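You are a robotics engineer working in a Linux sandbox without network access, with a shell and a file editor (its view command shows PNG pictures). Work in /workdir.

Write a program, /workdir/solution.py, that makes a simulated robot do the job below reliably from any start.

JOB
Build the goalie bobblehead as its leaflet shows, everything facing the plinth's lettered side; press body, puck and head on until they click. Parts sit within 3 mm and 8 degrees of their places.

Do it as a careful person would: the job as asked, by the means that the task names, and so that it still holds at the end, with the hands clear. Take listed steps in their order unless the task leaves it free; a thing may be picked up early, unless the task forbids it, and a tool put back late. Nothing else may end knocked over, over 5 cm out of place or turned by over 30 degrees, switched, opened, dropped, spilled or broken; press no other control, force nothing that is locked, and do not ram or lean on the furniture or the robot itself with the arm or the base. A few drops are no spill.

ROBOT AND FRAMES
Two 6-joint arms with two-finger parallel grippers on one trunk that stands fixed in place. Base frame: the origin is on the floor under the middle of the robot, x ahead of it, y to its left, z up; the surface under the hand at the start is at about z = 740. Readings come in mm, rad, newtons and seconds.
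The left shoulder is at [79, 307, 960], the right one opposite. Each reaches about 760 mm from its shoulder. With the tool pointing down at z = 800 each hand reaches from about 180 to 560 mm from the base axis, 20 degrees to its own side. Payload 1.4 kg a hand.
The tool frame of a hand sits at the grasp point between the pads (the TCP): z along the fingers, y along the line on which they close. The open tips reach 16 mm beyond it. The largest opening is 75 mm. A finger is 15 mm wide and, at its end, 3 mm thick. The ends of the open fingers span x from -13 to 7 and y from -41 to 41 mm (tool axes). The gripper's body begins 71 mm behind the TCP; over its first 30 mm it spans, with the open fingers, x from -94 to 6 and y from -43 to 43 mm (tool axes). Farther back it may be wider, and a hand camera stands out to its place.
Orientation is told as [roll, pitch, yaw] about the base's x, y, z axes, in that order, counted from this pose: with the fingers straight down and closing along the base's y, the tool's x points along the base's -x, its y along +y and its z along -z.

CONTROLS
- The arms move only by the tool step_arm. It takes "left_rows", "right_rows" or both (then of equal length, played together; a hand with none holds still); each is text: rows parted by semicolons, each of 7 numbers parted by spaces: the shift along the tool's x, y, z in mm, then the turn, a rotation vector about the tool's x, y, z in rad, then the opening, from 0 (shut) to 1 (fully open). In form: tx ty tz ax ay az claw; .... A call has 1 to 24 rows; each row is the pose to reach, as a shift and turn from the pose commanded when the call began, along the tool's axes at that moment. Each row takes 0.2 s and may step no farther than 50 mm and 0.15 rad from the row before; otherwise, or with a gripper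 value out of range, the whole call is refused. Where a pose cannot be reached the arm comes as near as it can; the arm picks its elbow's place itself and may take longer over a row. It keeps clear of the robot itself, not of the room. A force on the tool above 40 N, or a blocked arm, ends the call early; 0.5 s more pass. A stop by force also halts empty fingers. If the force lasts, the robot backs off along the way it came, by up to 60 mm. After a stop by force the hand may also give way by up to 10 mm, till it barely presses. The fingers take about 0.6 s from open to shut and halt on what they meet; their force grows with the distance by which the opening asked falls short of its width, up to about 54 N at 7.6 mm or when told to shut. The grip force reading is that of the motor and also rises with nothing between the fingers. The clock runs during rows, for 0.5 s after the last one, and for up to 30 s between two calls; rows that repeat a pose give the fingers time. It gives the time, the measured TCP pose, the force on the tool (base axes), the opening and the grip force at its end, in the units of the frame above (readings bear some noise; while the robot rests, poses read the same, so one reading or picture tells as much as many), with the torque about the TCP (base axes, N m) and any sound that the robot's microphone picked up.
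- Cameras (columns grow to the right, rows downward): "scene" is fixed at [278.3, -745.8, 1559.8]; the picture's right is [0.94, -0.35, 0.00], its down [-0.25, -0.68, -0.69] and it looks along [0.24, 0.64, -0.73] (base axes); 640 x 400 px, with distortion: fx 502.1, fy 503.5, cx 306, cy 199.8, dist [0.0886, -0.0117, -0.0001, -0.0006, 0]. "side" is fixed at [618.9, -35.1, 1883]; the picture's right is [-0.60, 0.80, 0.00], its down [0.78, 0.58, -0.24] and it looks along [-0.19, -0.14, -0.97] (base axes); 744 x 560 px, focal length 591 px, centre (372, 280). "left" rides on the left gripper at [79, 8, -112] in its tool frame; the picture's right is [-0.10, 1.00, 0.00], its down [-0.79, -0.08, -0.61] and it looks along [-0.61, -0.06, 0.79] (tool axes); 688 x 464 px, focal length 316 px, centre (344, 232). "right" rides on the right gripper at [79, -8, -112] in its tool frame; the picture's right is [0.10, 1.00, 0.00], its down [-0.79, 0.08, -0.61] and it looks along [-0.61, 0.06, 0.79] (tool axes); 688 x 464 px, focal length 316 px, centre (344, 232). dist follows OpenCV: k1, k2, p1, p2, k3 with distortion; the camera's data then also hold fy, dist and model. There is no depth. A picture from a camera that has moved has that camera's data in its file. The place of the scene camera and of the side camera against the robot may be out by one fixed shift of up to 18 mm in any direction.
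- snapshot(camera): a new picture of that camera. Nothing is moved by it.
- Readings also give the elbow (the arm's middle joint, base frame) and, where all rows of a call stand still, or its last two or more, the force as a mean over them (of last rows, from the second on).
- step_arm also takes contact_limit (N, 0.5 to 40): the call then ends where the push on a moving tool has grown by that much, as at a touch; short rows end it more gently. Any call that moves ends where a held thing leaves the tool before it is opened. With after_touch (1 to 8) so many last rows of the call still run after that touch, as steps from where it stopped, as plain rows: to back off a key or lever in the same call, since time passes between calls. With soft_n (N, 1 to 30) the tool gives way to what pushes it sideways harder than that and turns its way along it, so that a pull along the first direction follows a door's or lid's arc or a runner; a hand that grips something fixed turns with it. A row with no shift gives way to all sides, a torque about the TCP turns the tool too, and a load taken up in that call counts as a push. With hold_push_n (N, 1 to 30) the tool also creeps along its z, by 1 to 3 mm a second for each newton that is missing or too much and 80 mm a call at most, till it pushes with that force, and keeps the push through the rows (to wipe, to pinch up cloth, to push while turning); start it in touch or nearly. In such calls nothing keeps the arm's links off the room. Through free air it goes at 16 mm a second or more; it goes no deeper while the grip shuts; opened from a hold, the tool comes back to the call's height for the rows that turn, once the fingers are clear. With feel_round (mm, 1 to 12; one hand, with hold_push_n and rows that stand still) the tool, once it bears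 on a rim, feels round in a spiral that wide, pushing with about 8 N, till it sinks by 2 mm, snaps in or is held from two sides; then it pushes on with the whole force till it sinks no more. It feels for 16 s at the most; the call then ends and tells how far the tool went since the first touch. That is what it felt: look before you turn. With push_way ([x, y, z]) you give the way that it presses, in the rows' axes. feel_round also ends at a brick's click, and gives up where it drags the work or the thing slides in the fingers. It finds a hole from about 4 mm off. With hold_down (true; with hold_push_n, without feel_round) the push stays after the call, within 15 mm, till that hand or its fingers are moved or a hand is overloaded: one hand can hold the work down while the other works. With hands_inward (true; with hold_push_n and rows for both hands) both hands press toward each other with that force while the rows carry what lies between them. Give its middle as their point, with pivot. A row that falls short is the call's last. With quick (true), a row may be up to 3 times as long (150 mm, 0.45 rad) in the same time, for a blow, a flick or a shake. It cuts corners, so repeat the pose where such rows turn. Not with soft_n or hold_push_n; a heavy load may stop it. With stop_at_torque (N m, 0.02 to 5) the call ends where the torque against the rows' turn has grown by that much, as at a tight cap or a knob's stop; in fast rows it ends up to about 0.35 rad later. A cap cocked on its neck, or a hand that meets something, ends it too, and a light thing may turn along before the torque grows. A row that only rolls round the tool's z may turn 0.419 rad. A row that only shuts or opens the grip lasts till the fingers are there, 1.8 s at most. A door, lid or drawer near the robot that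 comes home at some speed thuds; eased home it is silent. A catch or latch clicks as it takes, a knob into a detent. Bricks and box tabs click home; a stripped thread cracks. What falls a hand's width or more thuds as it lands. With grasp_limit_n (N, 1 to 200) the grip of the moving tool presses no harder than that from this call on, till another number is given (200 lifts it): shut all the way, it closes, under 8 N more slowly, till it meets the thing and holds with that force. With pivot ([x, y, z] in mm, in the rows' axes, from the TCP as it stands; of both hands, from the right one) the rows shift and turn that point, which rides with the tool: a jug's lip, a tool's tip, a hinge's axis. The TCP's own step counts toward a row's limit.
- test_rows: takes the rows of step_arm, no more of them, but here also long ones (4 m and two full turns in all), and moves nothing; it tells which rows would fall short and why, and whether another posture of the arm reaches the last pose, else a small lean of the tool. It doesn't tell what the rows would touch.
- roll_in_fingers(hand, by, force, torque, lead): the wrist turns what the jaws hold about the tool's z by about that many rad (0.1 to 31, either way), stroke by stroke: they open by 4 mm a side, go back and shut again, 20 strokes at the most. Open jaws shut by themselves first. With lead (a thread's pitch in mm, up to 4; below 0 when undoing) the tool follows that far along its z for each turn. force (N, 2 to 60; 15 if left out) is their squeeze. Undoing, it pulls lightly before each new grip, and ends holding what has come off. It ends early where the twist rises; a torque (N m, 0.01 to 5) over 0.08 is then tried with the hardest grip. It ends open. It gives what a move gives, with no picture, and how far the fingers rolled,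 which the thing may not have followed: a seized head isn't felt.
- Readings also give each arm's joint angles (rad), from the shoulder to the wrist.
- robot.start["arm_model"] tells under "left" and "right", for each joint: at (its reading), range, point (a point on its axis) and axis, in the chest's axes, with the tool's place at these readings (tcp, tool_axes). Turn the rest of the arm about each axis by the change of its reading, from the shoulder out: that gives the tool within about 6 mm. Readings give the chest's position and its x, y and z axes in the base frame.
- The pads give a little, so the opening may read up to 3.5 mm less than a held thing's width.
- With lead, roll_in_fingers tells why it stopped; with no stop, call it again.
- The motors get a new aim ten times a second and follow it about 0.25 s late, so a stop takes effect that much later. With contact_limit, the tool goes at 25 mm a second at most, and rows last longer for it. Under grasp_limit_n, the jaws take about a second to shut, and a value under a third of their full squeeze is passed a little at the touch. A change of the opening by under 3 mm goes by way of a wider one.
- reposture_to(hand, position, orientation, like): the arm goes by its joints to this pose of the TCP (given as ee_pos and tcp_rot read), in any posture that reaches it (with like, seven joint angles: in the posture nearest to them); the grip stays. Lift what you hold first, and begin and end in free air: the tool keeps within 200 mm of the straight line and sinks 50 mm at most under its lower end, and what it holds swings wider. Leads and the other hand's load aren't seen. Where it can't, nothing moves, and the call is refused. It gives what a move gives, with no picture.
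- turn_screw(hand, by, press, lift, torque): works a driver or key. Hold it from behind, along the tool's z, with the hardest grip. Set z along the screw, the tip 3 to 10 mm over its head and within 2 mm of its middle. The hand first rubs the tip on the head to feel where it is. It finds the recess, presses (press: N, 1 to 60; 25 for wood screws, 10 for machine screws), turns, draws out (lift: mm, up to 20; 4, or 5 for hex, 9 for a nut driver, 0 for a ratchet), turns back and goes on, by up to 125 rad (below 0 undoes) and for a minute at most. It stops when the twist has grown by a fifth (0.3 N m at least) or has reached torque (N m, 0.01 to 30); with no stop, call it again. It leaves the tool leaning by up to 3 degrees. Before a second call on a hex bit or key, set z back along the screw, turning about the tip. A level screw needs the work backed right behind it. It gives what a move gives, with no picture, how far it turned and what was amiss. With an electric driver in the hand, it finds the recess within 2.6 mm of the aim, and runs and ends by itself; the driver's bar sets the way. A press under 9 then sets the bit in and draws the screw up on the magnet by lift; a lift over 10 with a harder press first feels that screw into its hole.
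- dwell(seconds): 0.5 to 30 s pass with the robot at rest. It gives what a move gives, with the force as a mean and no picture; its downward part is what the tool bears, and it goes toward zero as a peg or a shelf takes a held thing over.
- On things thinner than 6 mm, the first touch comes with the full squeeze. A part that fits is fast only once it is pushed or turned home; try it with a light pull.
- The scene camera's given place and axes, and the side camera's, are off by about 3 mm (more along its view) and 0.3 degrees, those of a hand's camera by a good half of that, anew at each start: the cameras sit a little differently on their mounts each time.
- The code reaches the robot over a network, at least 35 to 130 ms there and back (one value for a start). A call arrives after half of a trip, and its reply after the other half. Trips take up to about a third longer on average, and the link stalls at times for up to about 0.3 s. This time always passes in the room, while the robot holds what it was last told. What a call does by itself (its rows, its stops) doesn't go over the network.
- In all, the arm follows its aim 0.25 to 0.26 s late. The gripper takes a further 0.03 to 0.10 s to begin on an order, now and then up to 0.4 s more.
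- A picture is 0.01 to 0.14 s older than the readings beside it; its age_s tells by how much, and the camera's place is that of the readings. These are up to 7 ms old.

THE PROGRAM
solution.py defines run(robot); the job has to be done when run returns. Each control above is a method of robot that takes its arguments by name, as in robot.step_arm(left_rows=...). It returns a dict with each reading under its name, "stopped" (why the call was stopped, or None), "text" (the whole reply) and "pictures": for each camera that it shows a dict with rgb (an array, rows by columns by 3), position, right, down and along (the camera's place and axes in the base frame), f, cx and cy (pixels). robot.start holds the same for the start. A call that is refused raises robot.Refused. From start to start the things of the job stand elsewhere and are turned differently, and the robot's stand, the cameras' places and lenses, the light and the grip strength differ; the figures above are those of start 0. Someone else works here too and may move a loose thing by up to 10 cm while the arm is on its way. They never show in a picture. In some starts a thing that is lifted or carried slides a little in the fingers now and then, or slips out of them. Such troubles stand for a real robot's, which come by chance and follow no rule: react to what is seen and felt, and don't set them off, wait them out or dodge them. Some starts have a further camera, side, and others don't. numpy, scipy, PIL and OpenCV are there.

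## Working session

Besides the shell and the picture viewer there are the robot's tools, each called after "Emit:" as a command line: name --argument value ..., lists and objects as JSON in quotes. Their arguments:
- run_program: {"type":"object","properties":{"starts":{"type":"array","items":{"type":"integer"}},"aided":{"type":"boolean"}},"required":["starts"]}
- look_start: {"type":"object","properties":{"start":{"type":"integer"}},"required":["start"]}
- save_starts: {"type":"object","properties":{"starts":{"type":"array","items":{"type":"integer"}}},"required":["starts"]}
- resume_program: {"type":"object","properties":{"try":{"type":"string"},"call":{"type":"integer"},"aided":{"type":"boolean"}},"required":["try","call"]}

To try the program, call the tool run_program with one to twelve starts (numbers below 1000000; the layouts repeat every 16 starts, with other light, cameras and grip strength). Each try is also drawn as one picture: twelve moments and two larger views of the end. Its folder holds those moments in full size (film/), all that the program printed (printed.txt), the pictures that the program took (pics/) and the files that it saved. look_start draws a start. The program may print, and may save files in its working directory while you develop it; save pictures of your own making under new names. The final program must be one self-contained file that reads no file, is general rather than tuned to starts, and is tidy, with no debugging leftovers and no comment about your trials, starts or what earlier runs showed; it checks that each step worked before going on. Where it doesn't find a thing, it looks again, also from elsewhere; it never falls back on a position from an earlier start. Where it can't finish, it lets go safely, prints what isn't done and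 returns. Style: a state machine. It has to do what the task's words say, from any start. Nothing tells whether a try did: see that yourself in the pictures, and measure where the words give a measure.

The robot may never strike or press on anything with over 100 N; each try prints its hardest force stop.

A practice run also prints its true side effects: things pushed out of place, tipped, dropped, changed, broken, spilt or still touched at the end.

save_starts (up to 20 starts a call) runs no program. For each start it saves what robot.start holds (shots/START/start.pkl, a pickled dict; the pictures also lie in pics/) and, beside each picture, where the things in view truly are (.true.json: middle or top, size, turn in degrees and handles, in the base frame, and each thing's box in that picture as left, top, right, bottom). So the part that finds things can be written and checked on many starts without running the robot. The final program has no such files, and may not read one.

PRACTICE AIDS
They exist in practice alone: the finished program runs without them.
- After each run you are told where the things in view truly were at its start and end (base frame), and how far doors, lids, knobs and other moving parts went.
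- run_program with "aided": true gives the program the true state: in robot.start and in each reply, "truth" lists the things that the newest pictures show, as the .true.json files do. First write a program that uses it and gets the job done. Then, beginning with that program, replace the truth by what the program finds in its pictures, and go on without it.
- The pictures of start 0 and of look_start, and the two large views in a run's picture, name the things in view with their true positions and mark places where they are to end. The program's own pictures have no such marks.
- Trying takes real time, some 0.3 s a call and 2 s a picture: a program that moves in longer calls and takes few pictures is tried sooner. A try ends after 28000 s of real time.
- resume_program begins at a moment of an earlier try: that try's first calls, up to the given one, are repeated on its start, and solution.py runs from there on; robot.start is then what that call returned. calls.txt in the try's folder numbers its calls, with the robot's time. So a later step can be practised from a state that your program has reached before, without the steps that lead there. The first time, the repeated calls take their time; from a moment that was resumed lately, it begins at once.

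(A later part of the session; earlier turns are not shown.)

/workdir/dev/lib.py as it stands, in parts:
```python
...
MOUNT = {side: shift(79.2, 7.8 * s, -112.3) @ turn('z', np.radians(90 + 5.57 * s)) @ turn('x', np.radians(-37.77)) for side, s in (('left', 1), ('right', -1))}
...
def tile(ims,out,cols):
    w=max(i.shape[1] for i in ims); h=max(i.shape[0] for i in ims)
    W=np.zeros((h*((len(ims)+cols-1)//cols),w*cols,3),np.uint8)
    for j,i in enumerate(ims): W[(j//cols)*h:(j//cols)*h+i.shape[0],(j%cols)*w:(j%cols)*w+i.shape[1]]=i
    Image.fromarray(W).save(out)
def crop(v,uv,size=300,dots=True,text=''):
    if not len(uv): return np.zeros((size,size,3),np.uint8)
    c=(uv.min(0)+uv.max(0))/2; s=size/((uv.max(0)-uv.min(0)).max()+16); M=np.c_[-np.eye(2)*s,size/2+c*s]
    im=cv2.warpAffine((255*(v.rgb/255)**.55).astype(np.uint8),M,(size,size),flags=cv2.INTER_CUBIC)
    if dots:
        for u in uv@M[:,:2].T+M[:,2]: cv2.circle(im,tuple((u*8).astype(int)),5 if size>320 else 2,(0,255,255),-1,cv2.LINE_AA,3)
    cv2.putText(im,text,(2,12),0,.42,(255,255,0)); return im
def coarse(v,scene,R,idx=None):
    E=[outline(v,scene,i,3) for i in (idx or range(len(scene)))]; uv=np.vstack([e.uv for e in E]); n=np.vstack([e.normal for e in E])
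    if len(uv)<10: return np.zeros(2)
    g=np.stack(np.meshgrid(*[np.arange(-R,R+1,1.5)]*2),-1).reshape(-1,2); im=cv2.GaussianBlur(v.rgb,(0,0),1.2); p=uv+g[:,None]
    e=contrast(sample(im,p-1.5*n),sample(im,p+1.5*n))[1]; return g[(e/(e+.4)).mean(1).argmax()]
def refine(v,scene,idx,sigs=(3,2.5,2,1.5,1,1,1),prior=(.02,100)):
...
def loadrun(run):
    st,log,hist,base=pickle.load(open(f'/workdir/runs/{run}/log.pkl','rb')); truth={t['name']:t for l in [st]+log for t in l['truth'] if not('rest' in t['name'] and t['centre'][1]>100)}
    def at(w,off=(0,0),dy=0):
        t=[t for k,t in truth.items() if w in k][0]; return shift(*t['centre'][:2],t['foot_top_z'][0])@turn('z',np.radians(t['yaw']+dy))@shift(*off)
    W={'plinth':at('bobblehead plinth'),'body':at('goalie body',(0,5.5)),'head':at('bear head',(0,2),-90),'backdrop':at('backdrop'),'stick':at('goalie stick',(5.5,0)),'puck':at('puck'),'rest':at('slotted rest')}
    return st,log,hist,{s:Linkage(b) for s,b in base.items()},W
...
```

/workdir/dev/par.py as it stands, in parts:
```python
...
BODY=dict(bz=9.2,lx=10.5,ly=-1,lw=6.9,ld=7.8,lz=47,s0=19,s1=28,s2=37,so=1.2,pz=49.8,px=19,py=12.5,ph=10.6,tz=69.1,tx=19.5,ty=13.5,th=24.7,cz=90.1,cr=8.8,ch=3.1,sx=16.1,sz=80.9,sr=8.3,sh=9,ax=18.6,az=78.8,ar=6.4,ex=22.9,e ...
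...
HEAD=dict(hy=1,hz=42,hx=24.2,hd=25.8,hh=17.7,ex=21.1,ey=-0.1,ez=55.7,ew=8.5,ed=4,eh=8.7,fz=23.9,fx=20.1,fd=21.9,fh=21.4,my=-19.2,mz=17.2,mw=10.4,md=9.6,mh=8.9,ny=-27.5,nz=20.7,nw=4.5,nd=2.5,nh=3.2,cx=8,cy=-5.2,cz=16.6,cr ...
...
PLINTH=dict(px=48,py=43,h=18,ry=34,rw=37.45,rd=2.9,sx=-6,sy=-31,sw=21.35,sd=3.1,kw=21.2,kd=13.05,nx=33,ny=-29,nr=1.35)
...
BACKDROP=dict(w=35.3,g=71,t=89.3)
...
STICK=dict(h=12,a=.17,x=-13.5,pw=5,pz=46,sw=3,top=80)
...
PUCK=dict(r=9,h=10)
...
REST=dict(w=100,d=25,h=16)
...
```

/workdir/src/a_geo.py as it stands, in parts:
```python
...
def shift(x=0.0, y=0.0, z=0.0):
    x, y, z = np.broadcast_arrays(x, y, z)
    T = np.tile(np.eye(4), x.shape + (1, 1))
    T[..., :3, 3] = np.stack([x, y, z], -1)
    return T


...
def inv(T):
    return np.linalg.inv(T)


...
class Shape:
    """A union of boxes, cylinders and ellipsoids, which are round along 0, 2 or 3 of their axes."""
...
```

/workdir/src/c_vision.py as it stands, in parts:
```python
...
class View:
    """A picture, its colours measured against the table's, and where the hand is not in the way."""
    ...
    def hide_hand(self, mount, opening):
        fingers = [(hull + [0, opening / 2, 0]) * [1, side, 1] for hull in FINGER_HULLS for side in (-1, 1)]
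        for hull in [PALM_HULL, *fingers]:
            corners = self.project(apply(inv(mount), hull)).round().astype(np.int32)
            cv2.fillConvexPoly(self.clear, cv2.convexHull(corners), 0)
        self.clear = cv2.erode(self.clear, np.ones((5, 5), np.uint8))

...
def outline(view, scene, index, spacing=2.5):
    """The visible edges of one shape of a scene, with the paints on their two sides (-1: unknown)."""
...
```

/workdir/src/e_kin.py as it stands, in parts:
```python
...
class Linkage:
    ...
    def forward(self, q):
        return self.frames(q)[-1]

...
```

```bash
cd /workdir; cat dev/par.py; cat dev/lib.py; cat dev/motion0.py; cat dev/x1.py
```

```text
# parametric models used for fitting
PURPLE,GREEN,WHITE,BLACK,GREY,ORANGE,WOOD,GLOSS,HOLE,STEEL=range(10)
def drum(m,c,r,h): return rod(m,np.array(c)-[0,0,h],np.array(c)+[0,0,h],r)
BODY=dict(bz=9.2,lx=10.5,ly=-1,lw=6.9,ld=7.8,lz=47,s0=19,s1=28,s2=37,so=1.2,pz=49.8,px=19,py=12.5,ph=10.6,tz=69.1,tx=19.5,ty=13.5,th=24.7,cz=90.1,cr=8.8,ch=3.1,sx=16.1,sz=80.9,sr=8.3,sh=9,ax=18.6,az=78.8,ar=6.4,ex=22.9,ey=-2.2,ez=65.9,hx=21.3,hy=-14.1,hz=58.4,hr=5.5,kx=-21.2,ky=-17.9,kz=57.6,kw=6.9,kd=2.4,kh=9.7,gx=22,gy=-16,gz=59.8,gw=9,gd=6.3,gh=10.1,nr=4.4,nh=4.6,nz=131,wy=-14,wz=65.8,ww=4.4,wh=3.6,ux=5.8,uz=69.8,vx=2.2,vz=73.2,ur=1.8,uh=2.3)
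def body(p):
    p=type('P',(),p); S=box(GREY,(0,0,p.bz/2),(20,12,p.bz/2))
    for s in(-1,1):
        S+=box(WHITE,(s*p.lx,p.ly,(p.lz+p.bz)/2),(p.lw,p.ld,(p.lz-p.bz)/2))
        for z in(p.s0,p.s1,p.s2): S+=box(GREEN,(s*p.lx,p.ly,z),(p.lw+p.so,p.ld+p.so,.8))
        S+=ball(GREEN,(s*p.sx,0,p.sz),(p.sr,p.sr,p.sh))+rod(PURPLE,(s*p.ax,0,p.az),(s*p.ex,p.ey,p.ez),p.ar)+ball(PURPLE,(s*p.ex,p.ey,p.ez),p.ar)+rod(PURPLE,(s*p.ex,p.ey,p.ez),(s*p.hx,p.hy,p.hz),p.hr)
    S+=ball(BLACK,(0,0,p.pz),(p.px,p.py,p.ph))+ball(PURPLE,(0,0,p.tz),(p.tx,p.ty,p.th))+ball(BLACK,(0,0,p.cz),(p.cr,p.cr,p.ch))
    S+=box(WHITE,(p.kx,p.ky,p.kz),(p.kw,p.kd,p.kh))+ball(ORANGE,(p.gx,p.gy,p.gz),(p.gw,p.gd,p.gh))+drum(WHITE,(0,0,p.nz),p.nr,p.nh)+drum(STEEL,(0,0,109),4,17)
    S+=ball(WHITE,(0,p.wy,p.wz),(p.ww,.3,p.wh))
    for s in(-1,1): S+=ball(WHITE,(s*p.ux,p.wy,p.uz),(p.ur,.3,p.uh))+ball(WHITE,(s*p.vx,p.wy,p.vz),(p.ur,.3,p.uh))
    return S
HEAD=dict(hy=1,hz=42,hx=24.2,hd=25.8,hh=17.7,ex=21.1,ey=-0.1,ez=55.7,ew=8.5,ed=4,eh=8.7,fz=23.9,fx=20.1,fd=21.9,fh=21.4,my=-19.2,mz=17.2,mw=10.4,md=9.6,mh=8.9,ny=-27.5,nz=20.7,nw=4.5,nd=2.5,nh=3.2,cx=8,cy=-5.2,cz=16.6,cr=13.4,ix=8.6,iy=-18.7,iz=29.6,ir=2.2,so=.8,sr=1.2,a0=20,a1=160,kr=11.8,kh=3)
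def head(p):
    p=type('P',(),p); S=ball(PURPLE,(0,p.hy,p.hz),(p.hx,p.hd,p.hh))+ball(WHITE,(0,0,p.fz),(p.fx,p.fd,p.fh))+ball(WHITE,(0,p.my,p.mz),(p.mw,p.md,p.mh))+ball(BLACK,(0,p.ny,p.nz),(p.nw,p.nd,p.nh))+drum(BLACK,(0,0,p.kh),p.kr,p.kh)
    for s in(-1,1): S+=ball(WHITE,(s*p.ex,p.ey,p.ez),(p.ew,p.ed,p.eh))+ball(WHITE,(s*p.cx,p.cy,p.cz),p.cr)+ball(BLACK,(s*p.ix,p.iy,p.iz),p.ir)
    a=np.radians(np.linspace(p.a0,p.a1,9)); P=np.c_[0*a,p.hy-(p.hd+p.so)*np.cos(a),p.hz+(p.hh+p.so)*np.sin(a)]
    for u,v in zip(P,P[1:]): S+=rod(GREEN,u,v,p.sr)
    return S
PLINTH=dict(px=48,py=43,h=18,ry=34,rw=37.45,rd=2.9,sx=-6,sy=-31,sw=21.35,sd=3.1,kw=21.2,kd=13.05,nx=33,ny=-29,nr=1.35)
def plinth(p):
    p=type('P',(),p)
    return box(GLOSS,(0,0,18-p.h/2),(p.px,p.py,p.h/2))+box(HOLE,(0,p.ry,18),(p.rw,p.rd,.02))+box(HOLE,(p.sx,p.sy,18),(p.sw,p.sd,.02))+box(HOLE,(0,0,18),(p.kw,p.kd,.02))+drum(STEEL,(p.nx,p.ny,21),p.nr,3)
BACKDROP=dict(w=35.3,g=71,t=89.3)
def backdrop(p):
    p=type('P',(),p)
    return box(GREY,(0,0,45),(36,2,45))+box(PURPLE,(0,-2,(p.g+90-p.t)/2),(p.w,.02,(p.g-90+p.t)/2))+box(GREEN,(0,-2,(p.g+p.t)/2),(p.w,.02,(p.t-p.g)/2))
STICK=dict(h=12,a=.17,x=-13.5,pw=5,pz=46,sw=3,top=80)
def stick(p):
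    p=type('P',(),p); at=lambda z:(p.x-(z-12)*np.tan(p.a),0,z)
    return box(BLACK,(0,0,p.h/2),(20,2,p.h/2))+box(WOOD,at((9+p.pz)/2),(p.pw,1.95,(p.pz-9)/2),-p.a)+box(WOOD,at((40+p.top)/2),(p.sw,1.9,(p.top-40)/2),-p.a)
PUCK=dict(r=9,h=10)
def puck(p): return drum(BLACK,(0,0,p['h']/2),p['r'],p['h']/2)
REST=dict(w=100,d=25,h=16)
def rest(p): return box(WOOD,(0,0,p['h']/2),(p['w'],p['d'],p['h']/2))
import sys,pickle,json,glob,os,time
from PIL import Image
for f in ('src/a_geo.py','dev/par.py','src/c_vision.py','src/e_kin.py'): exec(open('/workdir/'+f).read())
np.set_printoptions(linewidth=200,suppress=True,precision=2)
MOUNT = {side: shift(79.2, 7.8 * s, -112.3) @ turn('z', np.radians(90 + 5.57 * s)) @ turn('x', np.radians(-37.77)) for side, s in (('left', 1), ('right', -1))}
def paint_fit(c,p): return np.ones(c.shape[:-1])
def tile(ims,out,cols):
    w=max(i.shape[1] for i in ims); h=max(i.shape[0] for i in ims)
    W=np.zeros((h*((len(ims)+cols-1)//cols),w*cols,3),np.uint8)
    for j,i in enumerate(ims): W[(j//cols)*h:(j//cols)*h+i.shape[0],(j%cols)*w:(j%cols)*w+i.shape[1]]=i
    Image.fromarray(W).save(out)
def crop(v,uv,size=300,dots=True,text=''):
    if not len(uv): return np.zeros((size,size,3),np.uint8)
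    c=(uv.min(0)+uv.max(0))/2; s=size/((uv.max(0)-uv.min(0)).max()+16); M=np.c_[-np.eye(2)*s,size/2+c*s]
    im=cv2.warpAffine((255*(v.rgb/255)**.55).astype(np.uint8),M,(size,size),flags=cv2.INTER_CUBIC)
    if dots:
        for u in uv@M[:,:2].T+M[:,2]: cv2.circle(im,tuple((u*8).astype(int)),5 if size>320 else 2,(0,255,255),-1,cv2.LINE_AA,3)
    cv2.putText(im,text,(2,12),0,.42,(255,255,0)); return im
def coarse(v,scene,R,idx=None):
    E=[outline(v,scene,i,3) for i in (idx or range(len(scene)))]; uv=np.vstack([e.uv for e in E]); n=np.vstack([e.normal for e in E])
    if len(uv)<10: return np.zeros(2)
    g=np.stack(np.meshgrid(*[np.arange(-R,R+1,1.5)]*2),-1).reshape(-1,2); im=cv2.GaussianBlur(v.rgb,(0,0),1.2); p=uv+g[:,None]
    e=contrast(sample(im,p-1.5*n),sample(im,p+1.5*n))[1]; return g[(e/(e+.4)).mean(1).argmax()]
def refine(v,scene,idx,sigs=(3,2.5,2,1.5,1,1,1),prior=(.02,100)):
    # rigid motion of the whole scene, about the shape idx[0]
    for sig in sigs:
        T0=scene[idx[0]][1]; J=[];D=[];Wt=[]
        for i in idx:
            e=outline(v,scene,i)
            if len(e.uv)<3: continue
            d,w=match(v,e,sig); J.append(pixel_jacobian(v,scene[i][1],e.points,e.normal)@adjoint(inv(scene[i][1])@T0)); D.append(d); Wt.append(w)
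        if not J: return scene,0,np.zeros((6,6))
        J,d,w=np.vstack(J),np.concatenate(D),np.concatenate(Wt); x=np.zeros(6)
        for _ in range(5):
            W=w/(1+((d-J@x)/(.5*sig))**2); H=J.T@(W[:,None]*J); x=np.linalg.solve(H+np.diag([prior[0]]*3+[prior[1]]*3)*sig,J.T@(W*d))
        M=T0@twist(x)@inv(T0); scene=[(s,M@T) for s,T in scene]
    return scene,np.mean((np.abs(d-J@x)<.7)&(w>.1)),H
def loadrun(run):
    st,log,hist,base=pickle.load(open(f'/workdir/runs/{run}/log.pkl','rb')); truth={t['name']:t for l in [st]+log for t in l['truth'] if not('rest' in t['name'] and t['centre'][1]>100)}
    def at(w,off=(0,0),dy=0):
        t=[t for k,t in truth.items() if w in k][0]; return shift(*t['centre'][:2],t['foot_top_z'][0])@turn('z',np.radians(t['yaw']+dy))@shift(*off)
    W={'plinth':at('bobblehead plinth'),'body':at('goalie body',(0,5.5)),'head':at('bear head',(0,2),-90),'backdrop':at('backdrop'),'stick':at('goalie stick',(5.5,0)),'puck':at('puck'),'rest':at('slotted rest')}
    return st,log,hist,{s:Linkage(b) for s,b in base.items()},W
def bundle(build,par,items,free,sigs=(2,1.5,1,1,1),prior=1.,pp=(.02,100)):
    # items: dict(v,scene,idx); shape scene[idx] is rebuilt; the whole scene moves rigidly
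    par=dict(par); p0=np.array([par[k] for k in free],float); nf=len(free)
    for sig in sigs:
        S=Shape(build(par)); dS=[Shape(build({**par,k:par[k]+.01})) for k in free]; rows=[]
        for it in items:
            v,i=it['v'],it['idx']; T=it['scene'][i][1]; it['scene'][i]=(S,T); e=outline(v,it['scene'],i)
            X,_,I=S.rims(inv(T)[:3,3],2.5*np.linalg.norm(inv(T)[:3,3]-S.middle)/v.f); key={tuple(x):j for x,j in zip(X.round(6),I)}; I=np.array([key[tuple(x)] for x in e.points.round(6)])
            U=np.einsum('nij,nj->ni',S.unscale[I],e.points-S.centre[I]); d,w=match(v,e,sig); J=pixel_jacobian(v,T,e.points,e.normal)
            G=np.array([((s.centre[I]+np.einsum('nij,nj->ni',s.scale[I],U)-e.points)*J[:,:3]).sum(1)/.01 for s in dS]).T; rows.append([J,G,d,w,np.zeros(6)])
        x=np.zeros(nf)
        for _ in range(5):
            H=prior*np.eye(nf); b=prior*.3*(p0-[par[k] for k in free]); keep=[]
            for J,G,d,w,y in rows:
                W=w/(1+((d-G@x-J@y)/(.5*sig))**2); A=inv(J.T@(W[:,None]*J)+np.diag([pp[0]]*3+[pp[1]]*3)); B=J.T@(W[:,None]*G); c=J.T@(W*d)
                H=H+G.T@(W[:,None]*G)-B.T@A@B; b=b+G.T@(W*d)-B.T@A@c; keep.append((A,B,c))
            x=np.linalg.solve(H,b)
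            for r,(A,B,c) in zip(rows,keep): r[4]=A@(c-B@x)
        for k,v in zip(free,x): par[k]+=v
        for it,r in zip(items,rows):
            T=it['scene'][it['idx']][1]; M=T@twist(r[4])@inv(T); it['scene']=[(s,M@t) for s,t in it['scene']]
    R=[np.abs(d-G@x-J@y) for J,G,d,w,y in rows]; print('median res',np.median(np.concatenate(R)).round(3),'fit',np.mean(np.concatenate(R)<.7).round(3)); print(','.join('%s=%.2f'%(k,par[k]) for k in free))
    for it in items: it['scene'][it['idx']]=(Shape(build(par)),it['scene'][it['idx']][1])
    return par
STAND = Shape(box(0, (0, 0, 860), (152, 425, 32)) + rod(0, (-30, 0, 890), (-30, 0, 1600), 40))
MOUNT = {side: shift(79.2, 7.8 * s, -112.3) @ turn('z', np.radians(90 + 5.57 * s)) @ turn('x', np.radians(-37.77))
         for side, s in (('left', 1), ('right', -1))}
class Arm(Linkage):
    LAG = np.array([.008, .022, .010, .016, .016, .017])
    def __init__(self, robot, side):
        model = robot.start['arm_model'][side]
        chest = np.array(robot.start['chest position'], float)
        super().__init__(chest + np.array(model['point'][0]) * [1, 1, 0])
        self.robot, self.side, self.opening = robot, side, WIDEST
        self.command = self.inverse(pose(chest + model['tcp'], np.array(model['tool_axes']).T))[0]
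        self.take(robot.start); self.hist=[]
    def take(self, reply):
        self.reply=reply; self.q = self.inverse(read_pose(reply, self.side))[0]
    def send(self, commands, opening=None, **options):
        self.opening = self.opening if opening is None else opening
        path=[self.command]
        for q in commands:
            d=untwist(inv(self.forward(path[-1]))@self.forward(q)); n=int(max(np.linalg.norm(d[:3])/44,np.linalg.norm(d[3:])/.135))+1
            path+=list(np.linspace(path[-1],q,n+1)[1:])
        for i in range(1, len(path), 24):
            back=inv(self.forward(self.command)); part=path[i:i+24]
            rows=';'.join(' '.join('%.5f'%v for v in [*untwist(back@self.forward(q)),self.opening/WIDEST]) for q in part)
            q0=self.q
            self.take(self.robot.step_arm(**{self.side+'_rows':rows},**options)); self.command=part[-1]
            self.hist.append((q0,np.array(part),self.q,self.reply[self.side+'_contact_force']))
            if self.reply['stopped']: print('STOP',self.reply['text']); break
    def follow(self, way, speed=38, lag=1.):
        way=np.array([self.q,*way]); T=self.forward(way)
        step=np.maximum(np.linalg.norm(np.diff(T[:,:3,3],axis=0),axis=1),300*Rotation.from_matrix((inv(T[:-1])@T[1:])[:,:3,:3]).magnitude())
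        s=np.r_[0,np.cumsum(step)]; n=int(1.3*s[-1]/speed)+2; t=np.linspace(0,1,n+1); t=s[-1]*(t-.8*np.sin(2*np.pi*t)/(2*np.pi))
        rows=np.array([np.interp(t,s,w) for w in way.T]).T; bias=self.command-self.q; out=[]
        for a,b in zip(rows,rows[1:]):
            bias=np.clip(bias+4*(b-a),-self.LAG*lag,self.LAG*lag); out.append(b+bias)
        self.send(out+out[-1:]*2)
def clearance(arm,q,things,other,floor=0):
    c,r=arm.spheres(q,arm.opening); gap=c[...,2]-TABLE-floor-r
    gap=np.minimum(gap,np.where(np.arange(len(r))<10,99,STAND.distance(c,r)))
    for S,T in things: gap=np.minimum(gap,S.distance(apply(inv(T),c),r))
    oc,orr=other.spheres(other.q,other.opening); k=orr>12
    from scipy.spatial.distance import cdist
    big=r>12; d=(cdist(c[:,big].reshape(-1,3),oc[k])-orr[k]).min(1).reshape(len(c),-1)-r[big]
    return np.minimum(gap.min(-1),d.min(1)-15)
def travel(arm,goal,things,other):
    def raised(q):
        T=arm.forward(q); out=unit((T[:3,3]-arm.base)*[1,1,0])
        Q,ok=arm.inverse(np.array([shift(*(UP*h-out*b))@T for h in(0,50,110,170) for b in(0,60,130)]))
        return list(Q[ok>0]) or [q]
    def leg(a,b):
        n=int(np.abs(b-a).max()/.06)+2; Q=np.linspace(a,b,n); c=clearance(arm,Q,things,other); L=np.linalg.norm((b-a)*[500,500,400,250,200,100])
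        return L*(1+np.mean(np.maximum(0,30-c)**2)/50)+1e5*max(0,6-c.min())
    A,B=raised(arm.q),raised(goal); ca=[leg(arm.q,a) for a in A]; cb=[leg(b,goal) for b in B]; best=(np.inf,)
    for low,i,j in sorted((ca[i]+cb[j]+np.linalg.norm((a-b)*[500,500,400,250,200,100]),i,j) for i,a in enumerate(A) for j,b in enumerate(B)):
        if low>=best[0]: break
        best=min(best,(ca[i]+cb[j]+leg(A[i],B[j]),i,j))
    if best[0]>1e5: return False
    a,b=A[best[1]],B[best[2]]
    arm.follow([*np.linspace(arm.q,a,6)[1:],*np.linspace(a,b,16)[1:],*np.linspace(b,goal,6)[1:]]); return True
import pickle
def run(robot):
    np.set_printoptions(linewidth=200,suppress=True)
    rng=np.random.default_rng(int(abs(robot.start['right_ee_pos'][0])*10)); log=[]
    arms={s:Arm(robot,s) for s in('left','right')}; oth={'left':arms['right'],'right':arms['left']}
    truth={}
    def snap(cam,tag):
        r=robot.snapshot(camera=cam)
        for t in r['truth']: truth[t['name']]=t
        log.append(dict(tag=tag,cam=cam,pic=r['pictures'][cam],truth=r['truth'],q={s:a.q for s,a in arms.items()},cmd={s:a.command for s,a in arms.items()},w={s:a.reply[s+'_width'] for s,a in arms.items()},n={s:len(a.hist) for s,a in arms.items()}))
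    for t in robot.start['truth']: truth[t['name']]=t
    park={s:np.array([sg*.6,-.35,1.9,1.2,0,0]) for s,sg in(('left',1),('right',-1))}
    for s,a in arms.items(): print(travel(a,park[s],[],oth[s]),a.forward(a.q)[:3,3])
    for s,sg in(('left',1),('right',-1)):
        a=arms[s]
        for az in(.3,-.5):
            print(travel(a,np.array([sg*az,-.3,1.55,1.4,0,0]),[],oth[s]),(a.forward(a.q)@MOUNT[s])[:3,3]); snap(s,('over',az))
        travel(a,park[s],[],oth[s])
    snap('scene',('scene',))
    def at(t,off=(0,0)): return shift(*t['centre'][:2],t['foot_top_z'][0])@turn('z',np.radians(t['yaw']))@shift(*off)
    find=lambda w:[t for k,t in truth.items() if w in k and (w!='rest' or t['centre'][1]<100)][0]
    W={'plinth':(Shape(plinth(PLINTH)),at(find('plinth'))),'body':(Shape(body(BODY)),at(find('goalie body'),(0,5.5))),'head':(Shape(head(HEAD)),at(find('bear head'))),
       'backdrop':(Shape(backdrop(BACKDROP)),at(find('backdrop'))),'stick':(Shape(stick(STICK)),at(find('goalie stick'),(5.5,0))),'puck':(Shape(puck(PUCK)),at(find('puck')))}
    W['rest']=(Shape(rest(REST)),W['backdrop'][1]@shift(-47.5,0,-6))
    things=list(W.values())+[(Shape(box(0,(0,200,130),(330,90,135))),W['plinth'][1]),(Shape(box(0,(-520,0,20),(250,250,60))),W['plinth'][1])]
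    def views(side,name,n,dist,roll=.25,els=(20,75),azs=1.3):
        a=arms[side]; S,T=W[name]; t=apply(T,S.middle); N=3000; az0=np.arctan2(*(t-a.base)[1::-1])
        az=az0+rng.uniform(-azs,azs,N); el=np.radians(rng.uniform(*els,N))
        C=shift(*t)@turn('z',az)@turn('y',np.pi/2+el)@turn('z',np.pi/2+rng.normal(0,roll,N))@shift(z=-rng.uniform(*dist,N))@turn('y',rng.uniform(-.25,.25,N))@turn('x',-rng.uniform(.25,.42,N))
        Q,ok=a.inverse(C@inv(MOUNT[side])); Q=Q[ok>.04][:600]; Q=Q[clearance(a,Q,things,oth[side])>32]
        if not len(Q): print('none',side,name); return
        pick=[0]; D=lambda q:np.linalg.norm((Q-q)*[2,1,1,1,1,1],axis=1)
        for _ in range(n-1): pick.append(np.min([D(Q[i]) for i in pick],0).argmax())
        pick=list(set(pick))
        while pick:
            i=min(pick,key=lambda i:D(a.q)[i]); pick.remove(i)
            if travel(a,Q[i],things,oth[side]):
                snap(side,(name,)); print(side,name,Q[i].round(2),((a.q-Q[i])*1000).round(),((a.command-a.q)*1000).round())
    views('right','plinth',20,(170,300),.4,azs=2)
    for name,n,d in(('head',7,(130,200)),('body',5,(170,230)),('puck',3,(130,200)),('rest',4,(200,300)),('stick',4,(140,200)),('backdrop',3,(160,220))): views('right',name,n,d,azs=2,els=(10,75))
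    travel(arms['right'],park['right'],things,arms['left'])
    views('left','plinth',8,(170,330),.4,azs=2)
    pickle.dump((dict(robot.start),log,{s:a.hist for s,a in arms.items()},{s:a.base for s,a in arms.items()}),open('log.pkl','wb'))
```

View /workdir/start0/pics/000_scene.png

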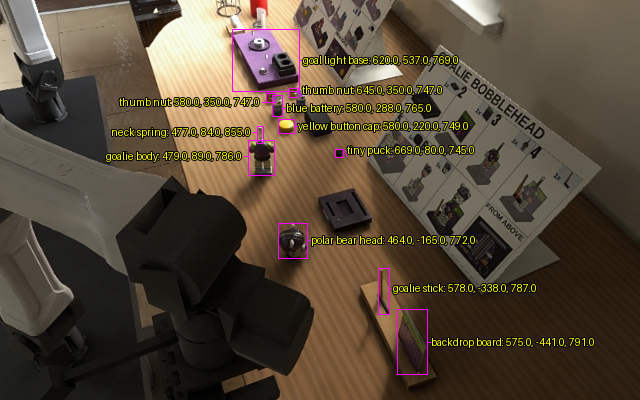

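```bash
cd /workdir; cat > /tmp/a.py <<'E'
exec(open('/workdir/dev/lib.py').read())
ims=[]
for run in('007_start23','007_start30','007_start21'):
    st,log,hist,L,W=loadrun(run)
    for l in log[:4]:
        ims.append(cv2.resize(l['pic']['rgb'][::-1,::-1].copy(),None,fx=.7,fy=.7,interpolation=cv2.INTER_AREA))
tile(ims,'/tmp/o.png',4)
E
python3 /tmp/a.py; cat dev/an4.py dev/an5.py
```

```text
exec(open('/workdir/dev/lib.py').read())
S=Shape(plinth(PLINTH)); out={}
for run in('007_start23','007_start30','007_start21'):
    st,log,hist,L,W=loadrun(run); ims=[]; rows=[]
    for i,l in enumerate(log):
        if l['tag']!=('plinth',): continue
        s=l['cam']; v=View(l['pic']); v.hide_hand(MOUNT[s],75); tool=L[s].forward(l['q'][s]); T=inv(tool@MOUNT[s])@W['plinth']
        g=coarse(v,[(S,T)],36); T=shift(*(g*T[2,3]/v.f))@T; sc,fit,H=refine(v,[(S,T)],[0],(5,4,3,2,1.5,1,1,1)); T=sc[0][1]
        true=W['plinth']@inv(T)@inv(MOUNT[s]); e=untwist(inv(tool)@true); R=tool[:3,:3]
        rows.append((i,s,l['q'][s],l['cmd'][s],T,fit,H)); ims.append(crop(v,outline(v,sc,0).uv,200,text='%d %.2f'%(i,fit)))
        if 0: print(i,s[0],l['q'][s].round(1),'tool',e[:3].round(1),np.degrees(e[3:]).round(1),'world',(R@e[:3]).round(1),np.degrees(R@e[3:]).round(1),round(fit,2))
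    out[run]=rows
    if run[-2:]=='30': tile(ims,'/tmp/m1.png',10)
pickle.dump(out,open('/tmp/pl.pkl','wb'))
exec(open('/workdir/dev/lib.py').read())
out=pickle.load(open('/tmp/pl.pkl','rb'))
def torque(L,q):
    F=L.frames(q); masses=[(1,(0,0,130),1.3),(2,(0,0,130),1.0),(3,(-30,0,60),.6),(6,(-44,0,-110),.9)]; t=np.zeros(6)
    for j,ax in enumerate((2,1,1,1,0,2)):
        for k,p,m in masses:
            if k>=j: t[j]+=np.cross(apply(F[k],p)-F[j][:3,3],[0,0,-m*9.81e-3])@F[j][:3,ax]
    return t
for use in ('om','omgb','omgbf','omgbl','omgbk'):
  print(use)
  for run,rows in out.items():
    st,log,hist,L,W=loadrun(run); A=[];y=[];Hs=[]
    for i,s,q,cmd,T,fit,H in rows:
        if s!='right' or fit<.65: continue
        tool=L[s].forward(q); T0=inv(tool@MOUNT[s])@W['plinth']; r=untwist(inv(T0)@T); Ad=-adjoint(inv(W['plinth'])@tool); J=Ad@L[s].jacobian(q)
        cols={'o':(J,[.03]*6),'m':(-adjoint(inv(T0)),[1.5]*3+[.004]*3),'p':(np.eye(6)[:,[0,1,2,5]],[1,1,1,.01]),'b':(J*np.clip((cmd-q)/.006,-1,1),[.01]*6),'g':((J*torque(L[s],q))[:,1:5],[.01,.01,.03,.03]),'f':(np.r_[T0[2,:3]*T0[2,3],0,0,0][:,None],[.02]),'k':(np.hstack([-adjoint(inv(W['plinth'])@F) for F in L[s].frames(q)[:6]]),([2]*3+[.02]*3)*6),'t':(Ad,[5]*3+[.03]*3),'s':(J*(q-[0,.5,1.7,.5,0,0]),[.02]*6),'l':(np.c_[J*np.sin(q),J*np.cos(q)],[.02]*12)}
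        A.append(np.hstack([cols[k][0] for k in use+'p'])); sg=np.concatenate([cols[k][1] for k in use+'p']); y.append(r); Hs.append(inv(inv(H)*.25+np.diag([.8]*3+[.004]*3)**2))
    x=np.linalg.solve(sum(a.T@h@a for a,h in zip(A,Hs))+np.diag(sg**-2.),sum(a.T@h@r for a,h,r in zip(A,Hs,y)))
    res=np.array([r-a@x for a,r in zip(A,y)]); k=0; txt=''
    for c in use:
        n=len(cols[c][1]); txt+=' %s%s'%(c,(x[k:k+n]*np.where(np.array(cols[c][1])<.1,1000,1)).round(1) if c!='m' else x[k:k+3].round(1)) if c not in 'kl' else ''; k+=n
    print('  rms',res[:,:3].std(0),np.degrees(res[:,3:].std(0)),txt if len(use)>3 else '')
```

View /tmp/o.png

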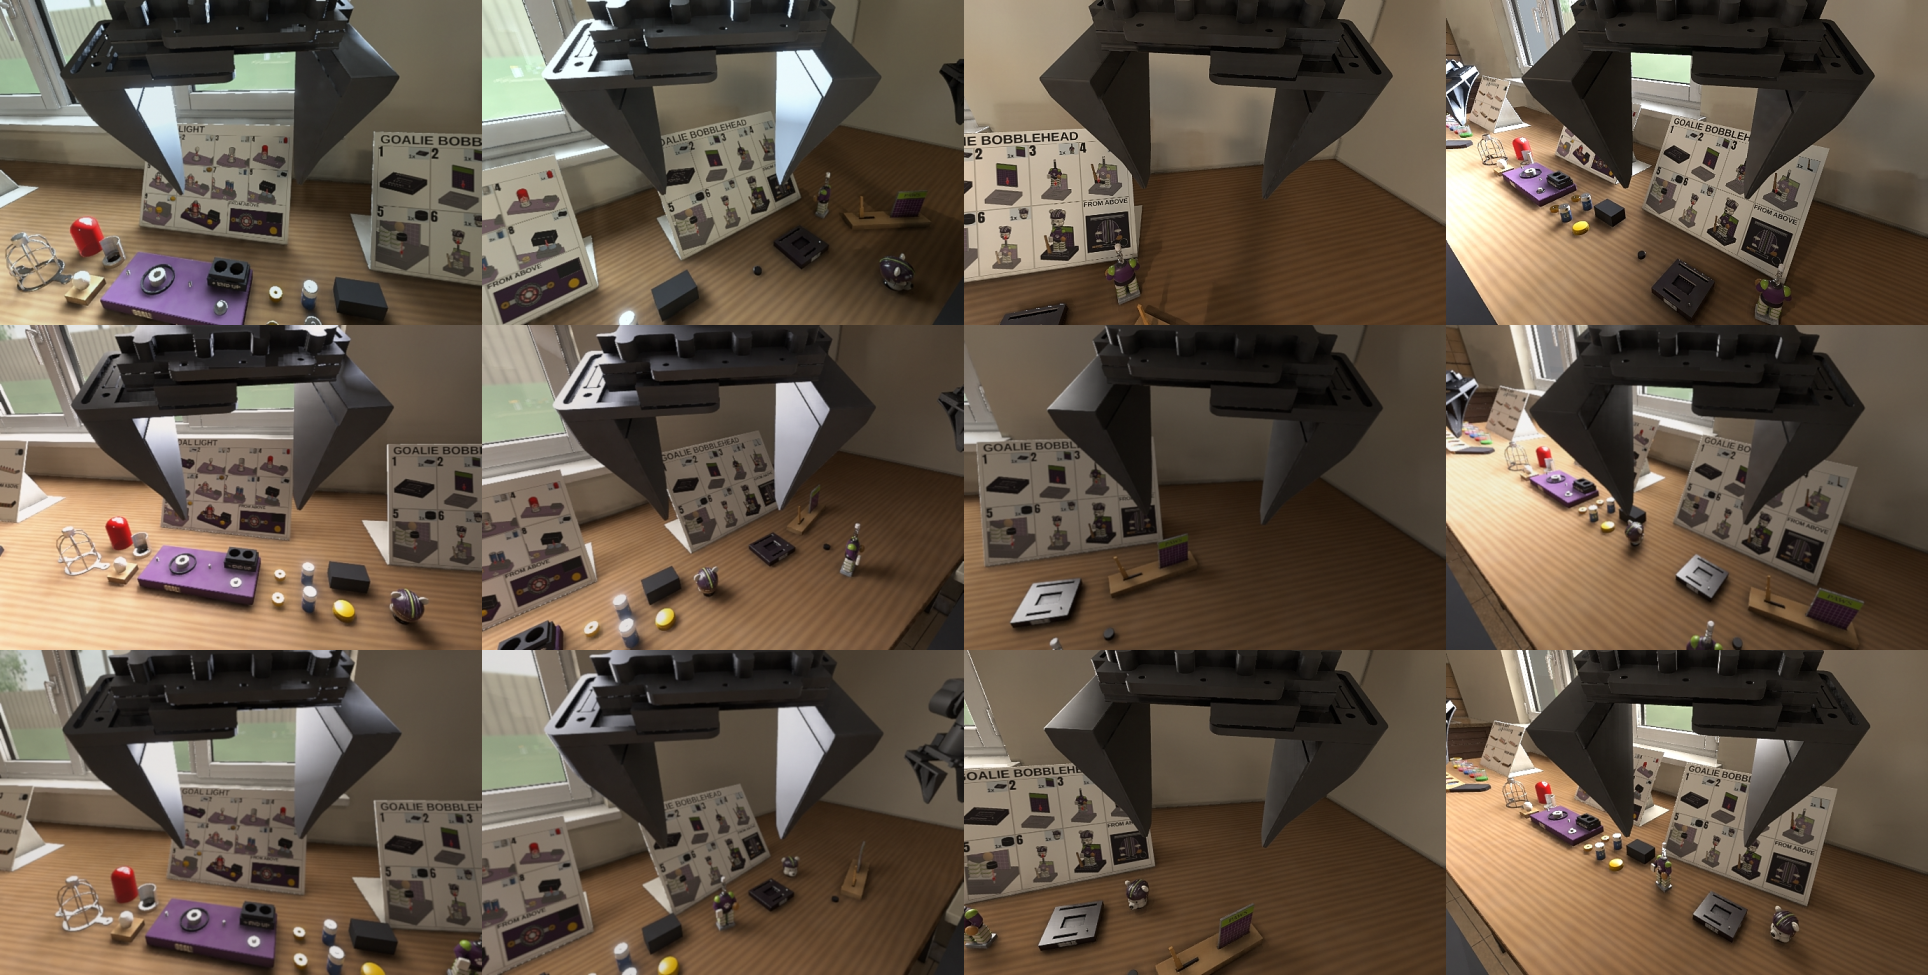

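```bash
cd /workdir; cat > dev/an6.py <<'E'
exec(open('/workdir/dev/lib.py').read())
B=dict(plinth=(plinth,PLINTH),body=(body,BODY),head=(head,HEAD),backdrop=(backdrop,BACKDROP),stick=(stick,STICK),puck=(puck,PUCK),rest=(rest,REST))
S={k:Shape(f(p)) for k,(f,p) in B.items()}
OFF=np.array([0,.018,-.018,.03,0,0])
def items(name):
    out=[]
    for run in('007_start23','007_start30','007_start21'):
        st,log,hist,L,W=loadrun(run); W['rest']=W['backdrop']@shift(-47.5,0,-6)
        for i,l in enumerate(log):
            if l['tag']!=(name,): continue
            s=l['cam']; v=View(l['pic']); v.hide_hand(MOUNT[s],75); C=inv(L[s].forward(l['q'][s]+OFF)@MOUNT[s])
            names=[name]+([n for n in('rest','stick','backdrop') if n!=name] if name in('rest','stick','backdrop') else [])
            out.append(dict(v=v,scene=[(S[n],C@W[n]) for n in names],idx=0,names=names,run=run,i=i))
    return out
def lock(it,R=26,prior=(.02,3000)):
    v=it['v']; sc=it['scene']; g=coarse(v,sc,R); M=shift(*(g*sc[0][1][2,3]/v.f)); sc=[(s,M@T) for s,T in sc]
    it['scene'],it['fit'],_=refine(v,sc,list(range(len(sc))),(4,3,2,1.5,1,1),prior)
def show(its,out,cols=7,size=270,dots=True):
    tile([crop(it['v'],outline(it['v'],it['scene'],0).uv,size,dots,text='%d %.2f'%(k,it.get('fit',0))) for k,it in enumerate(its)],out,cols)
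E
cat > /tmp/a.py <<'E'
exec(open('/workdir/dev/an6.py').read())
its=items('head')
for it in its: lock(it)
show(its,'/tmp/o.png')
E
time python3 /tmp/a.py
```

```text
real	0m1.211s
user	0m1.311s
sys	0m0.092s
```

View /tmp/o.png

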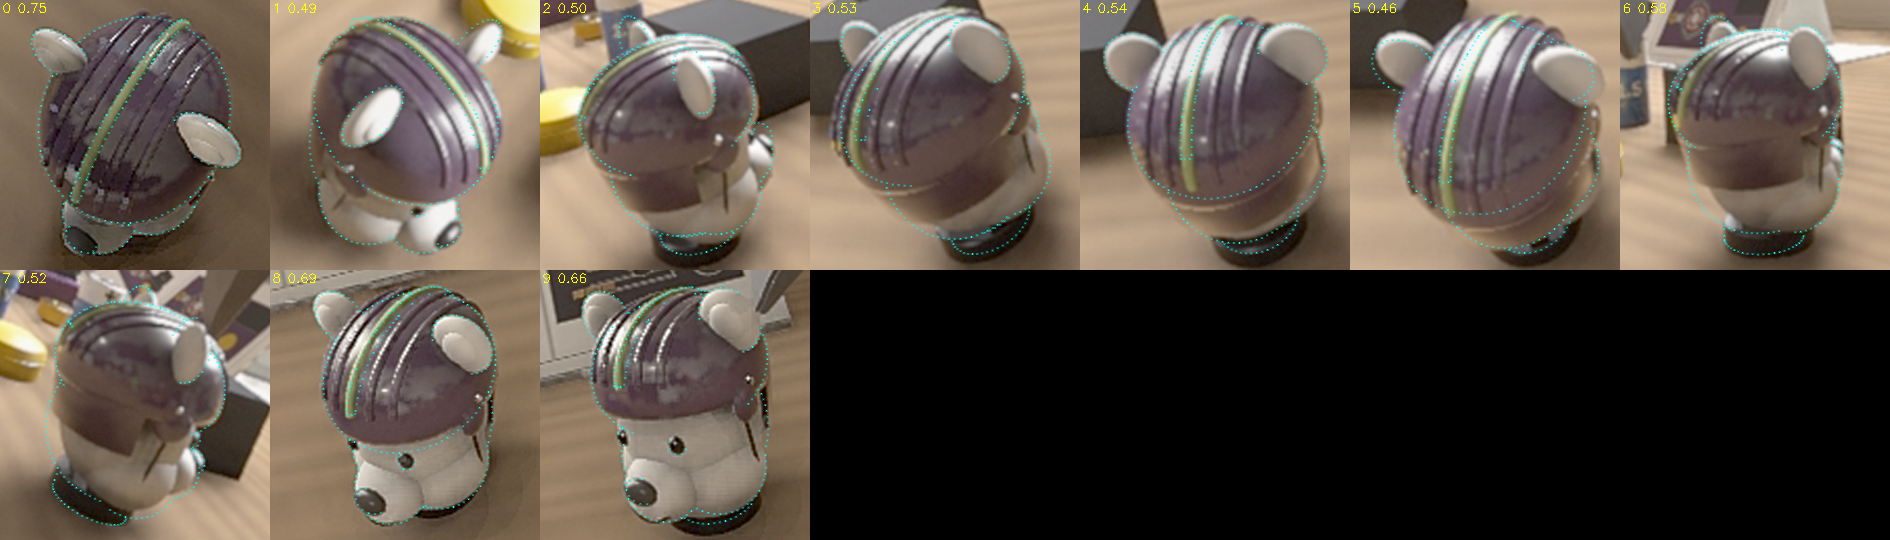

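```bash
cd /workdir; cat > /tmp/a.py <<'E'
exec(open('/workdir/dev/an6.py').read())
its=items('head')
for it in its: lock(it)
show([its[k] for k in (1,2,3,4,6,7,8,9)],'/tmp/o.png',4,450,False)
E
time python3 /tmp/a.py
```

```text
real	0m1.379s
user	0m1.525s
sys	0m0.080s
```

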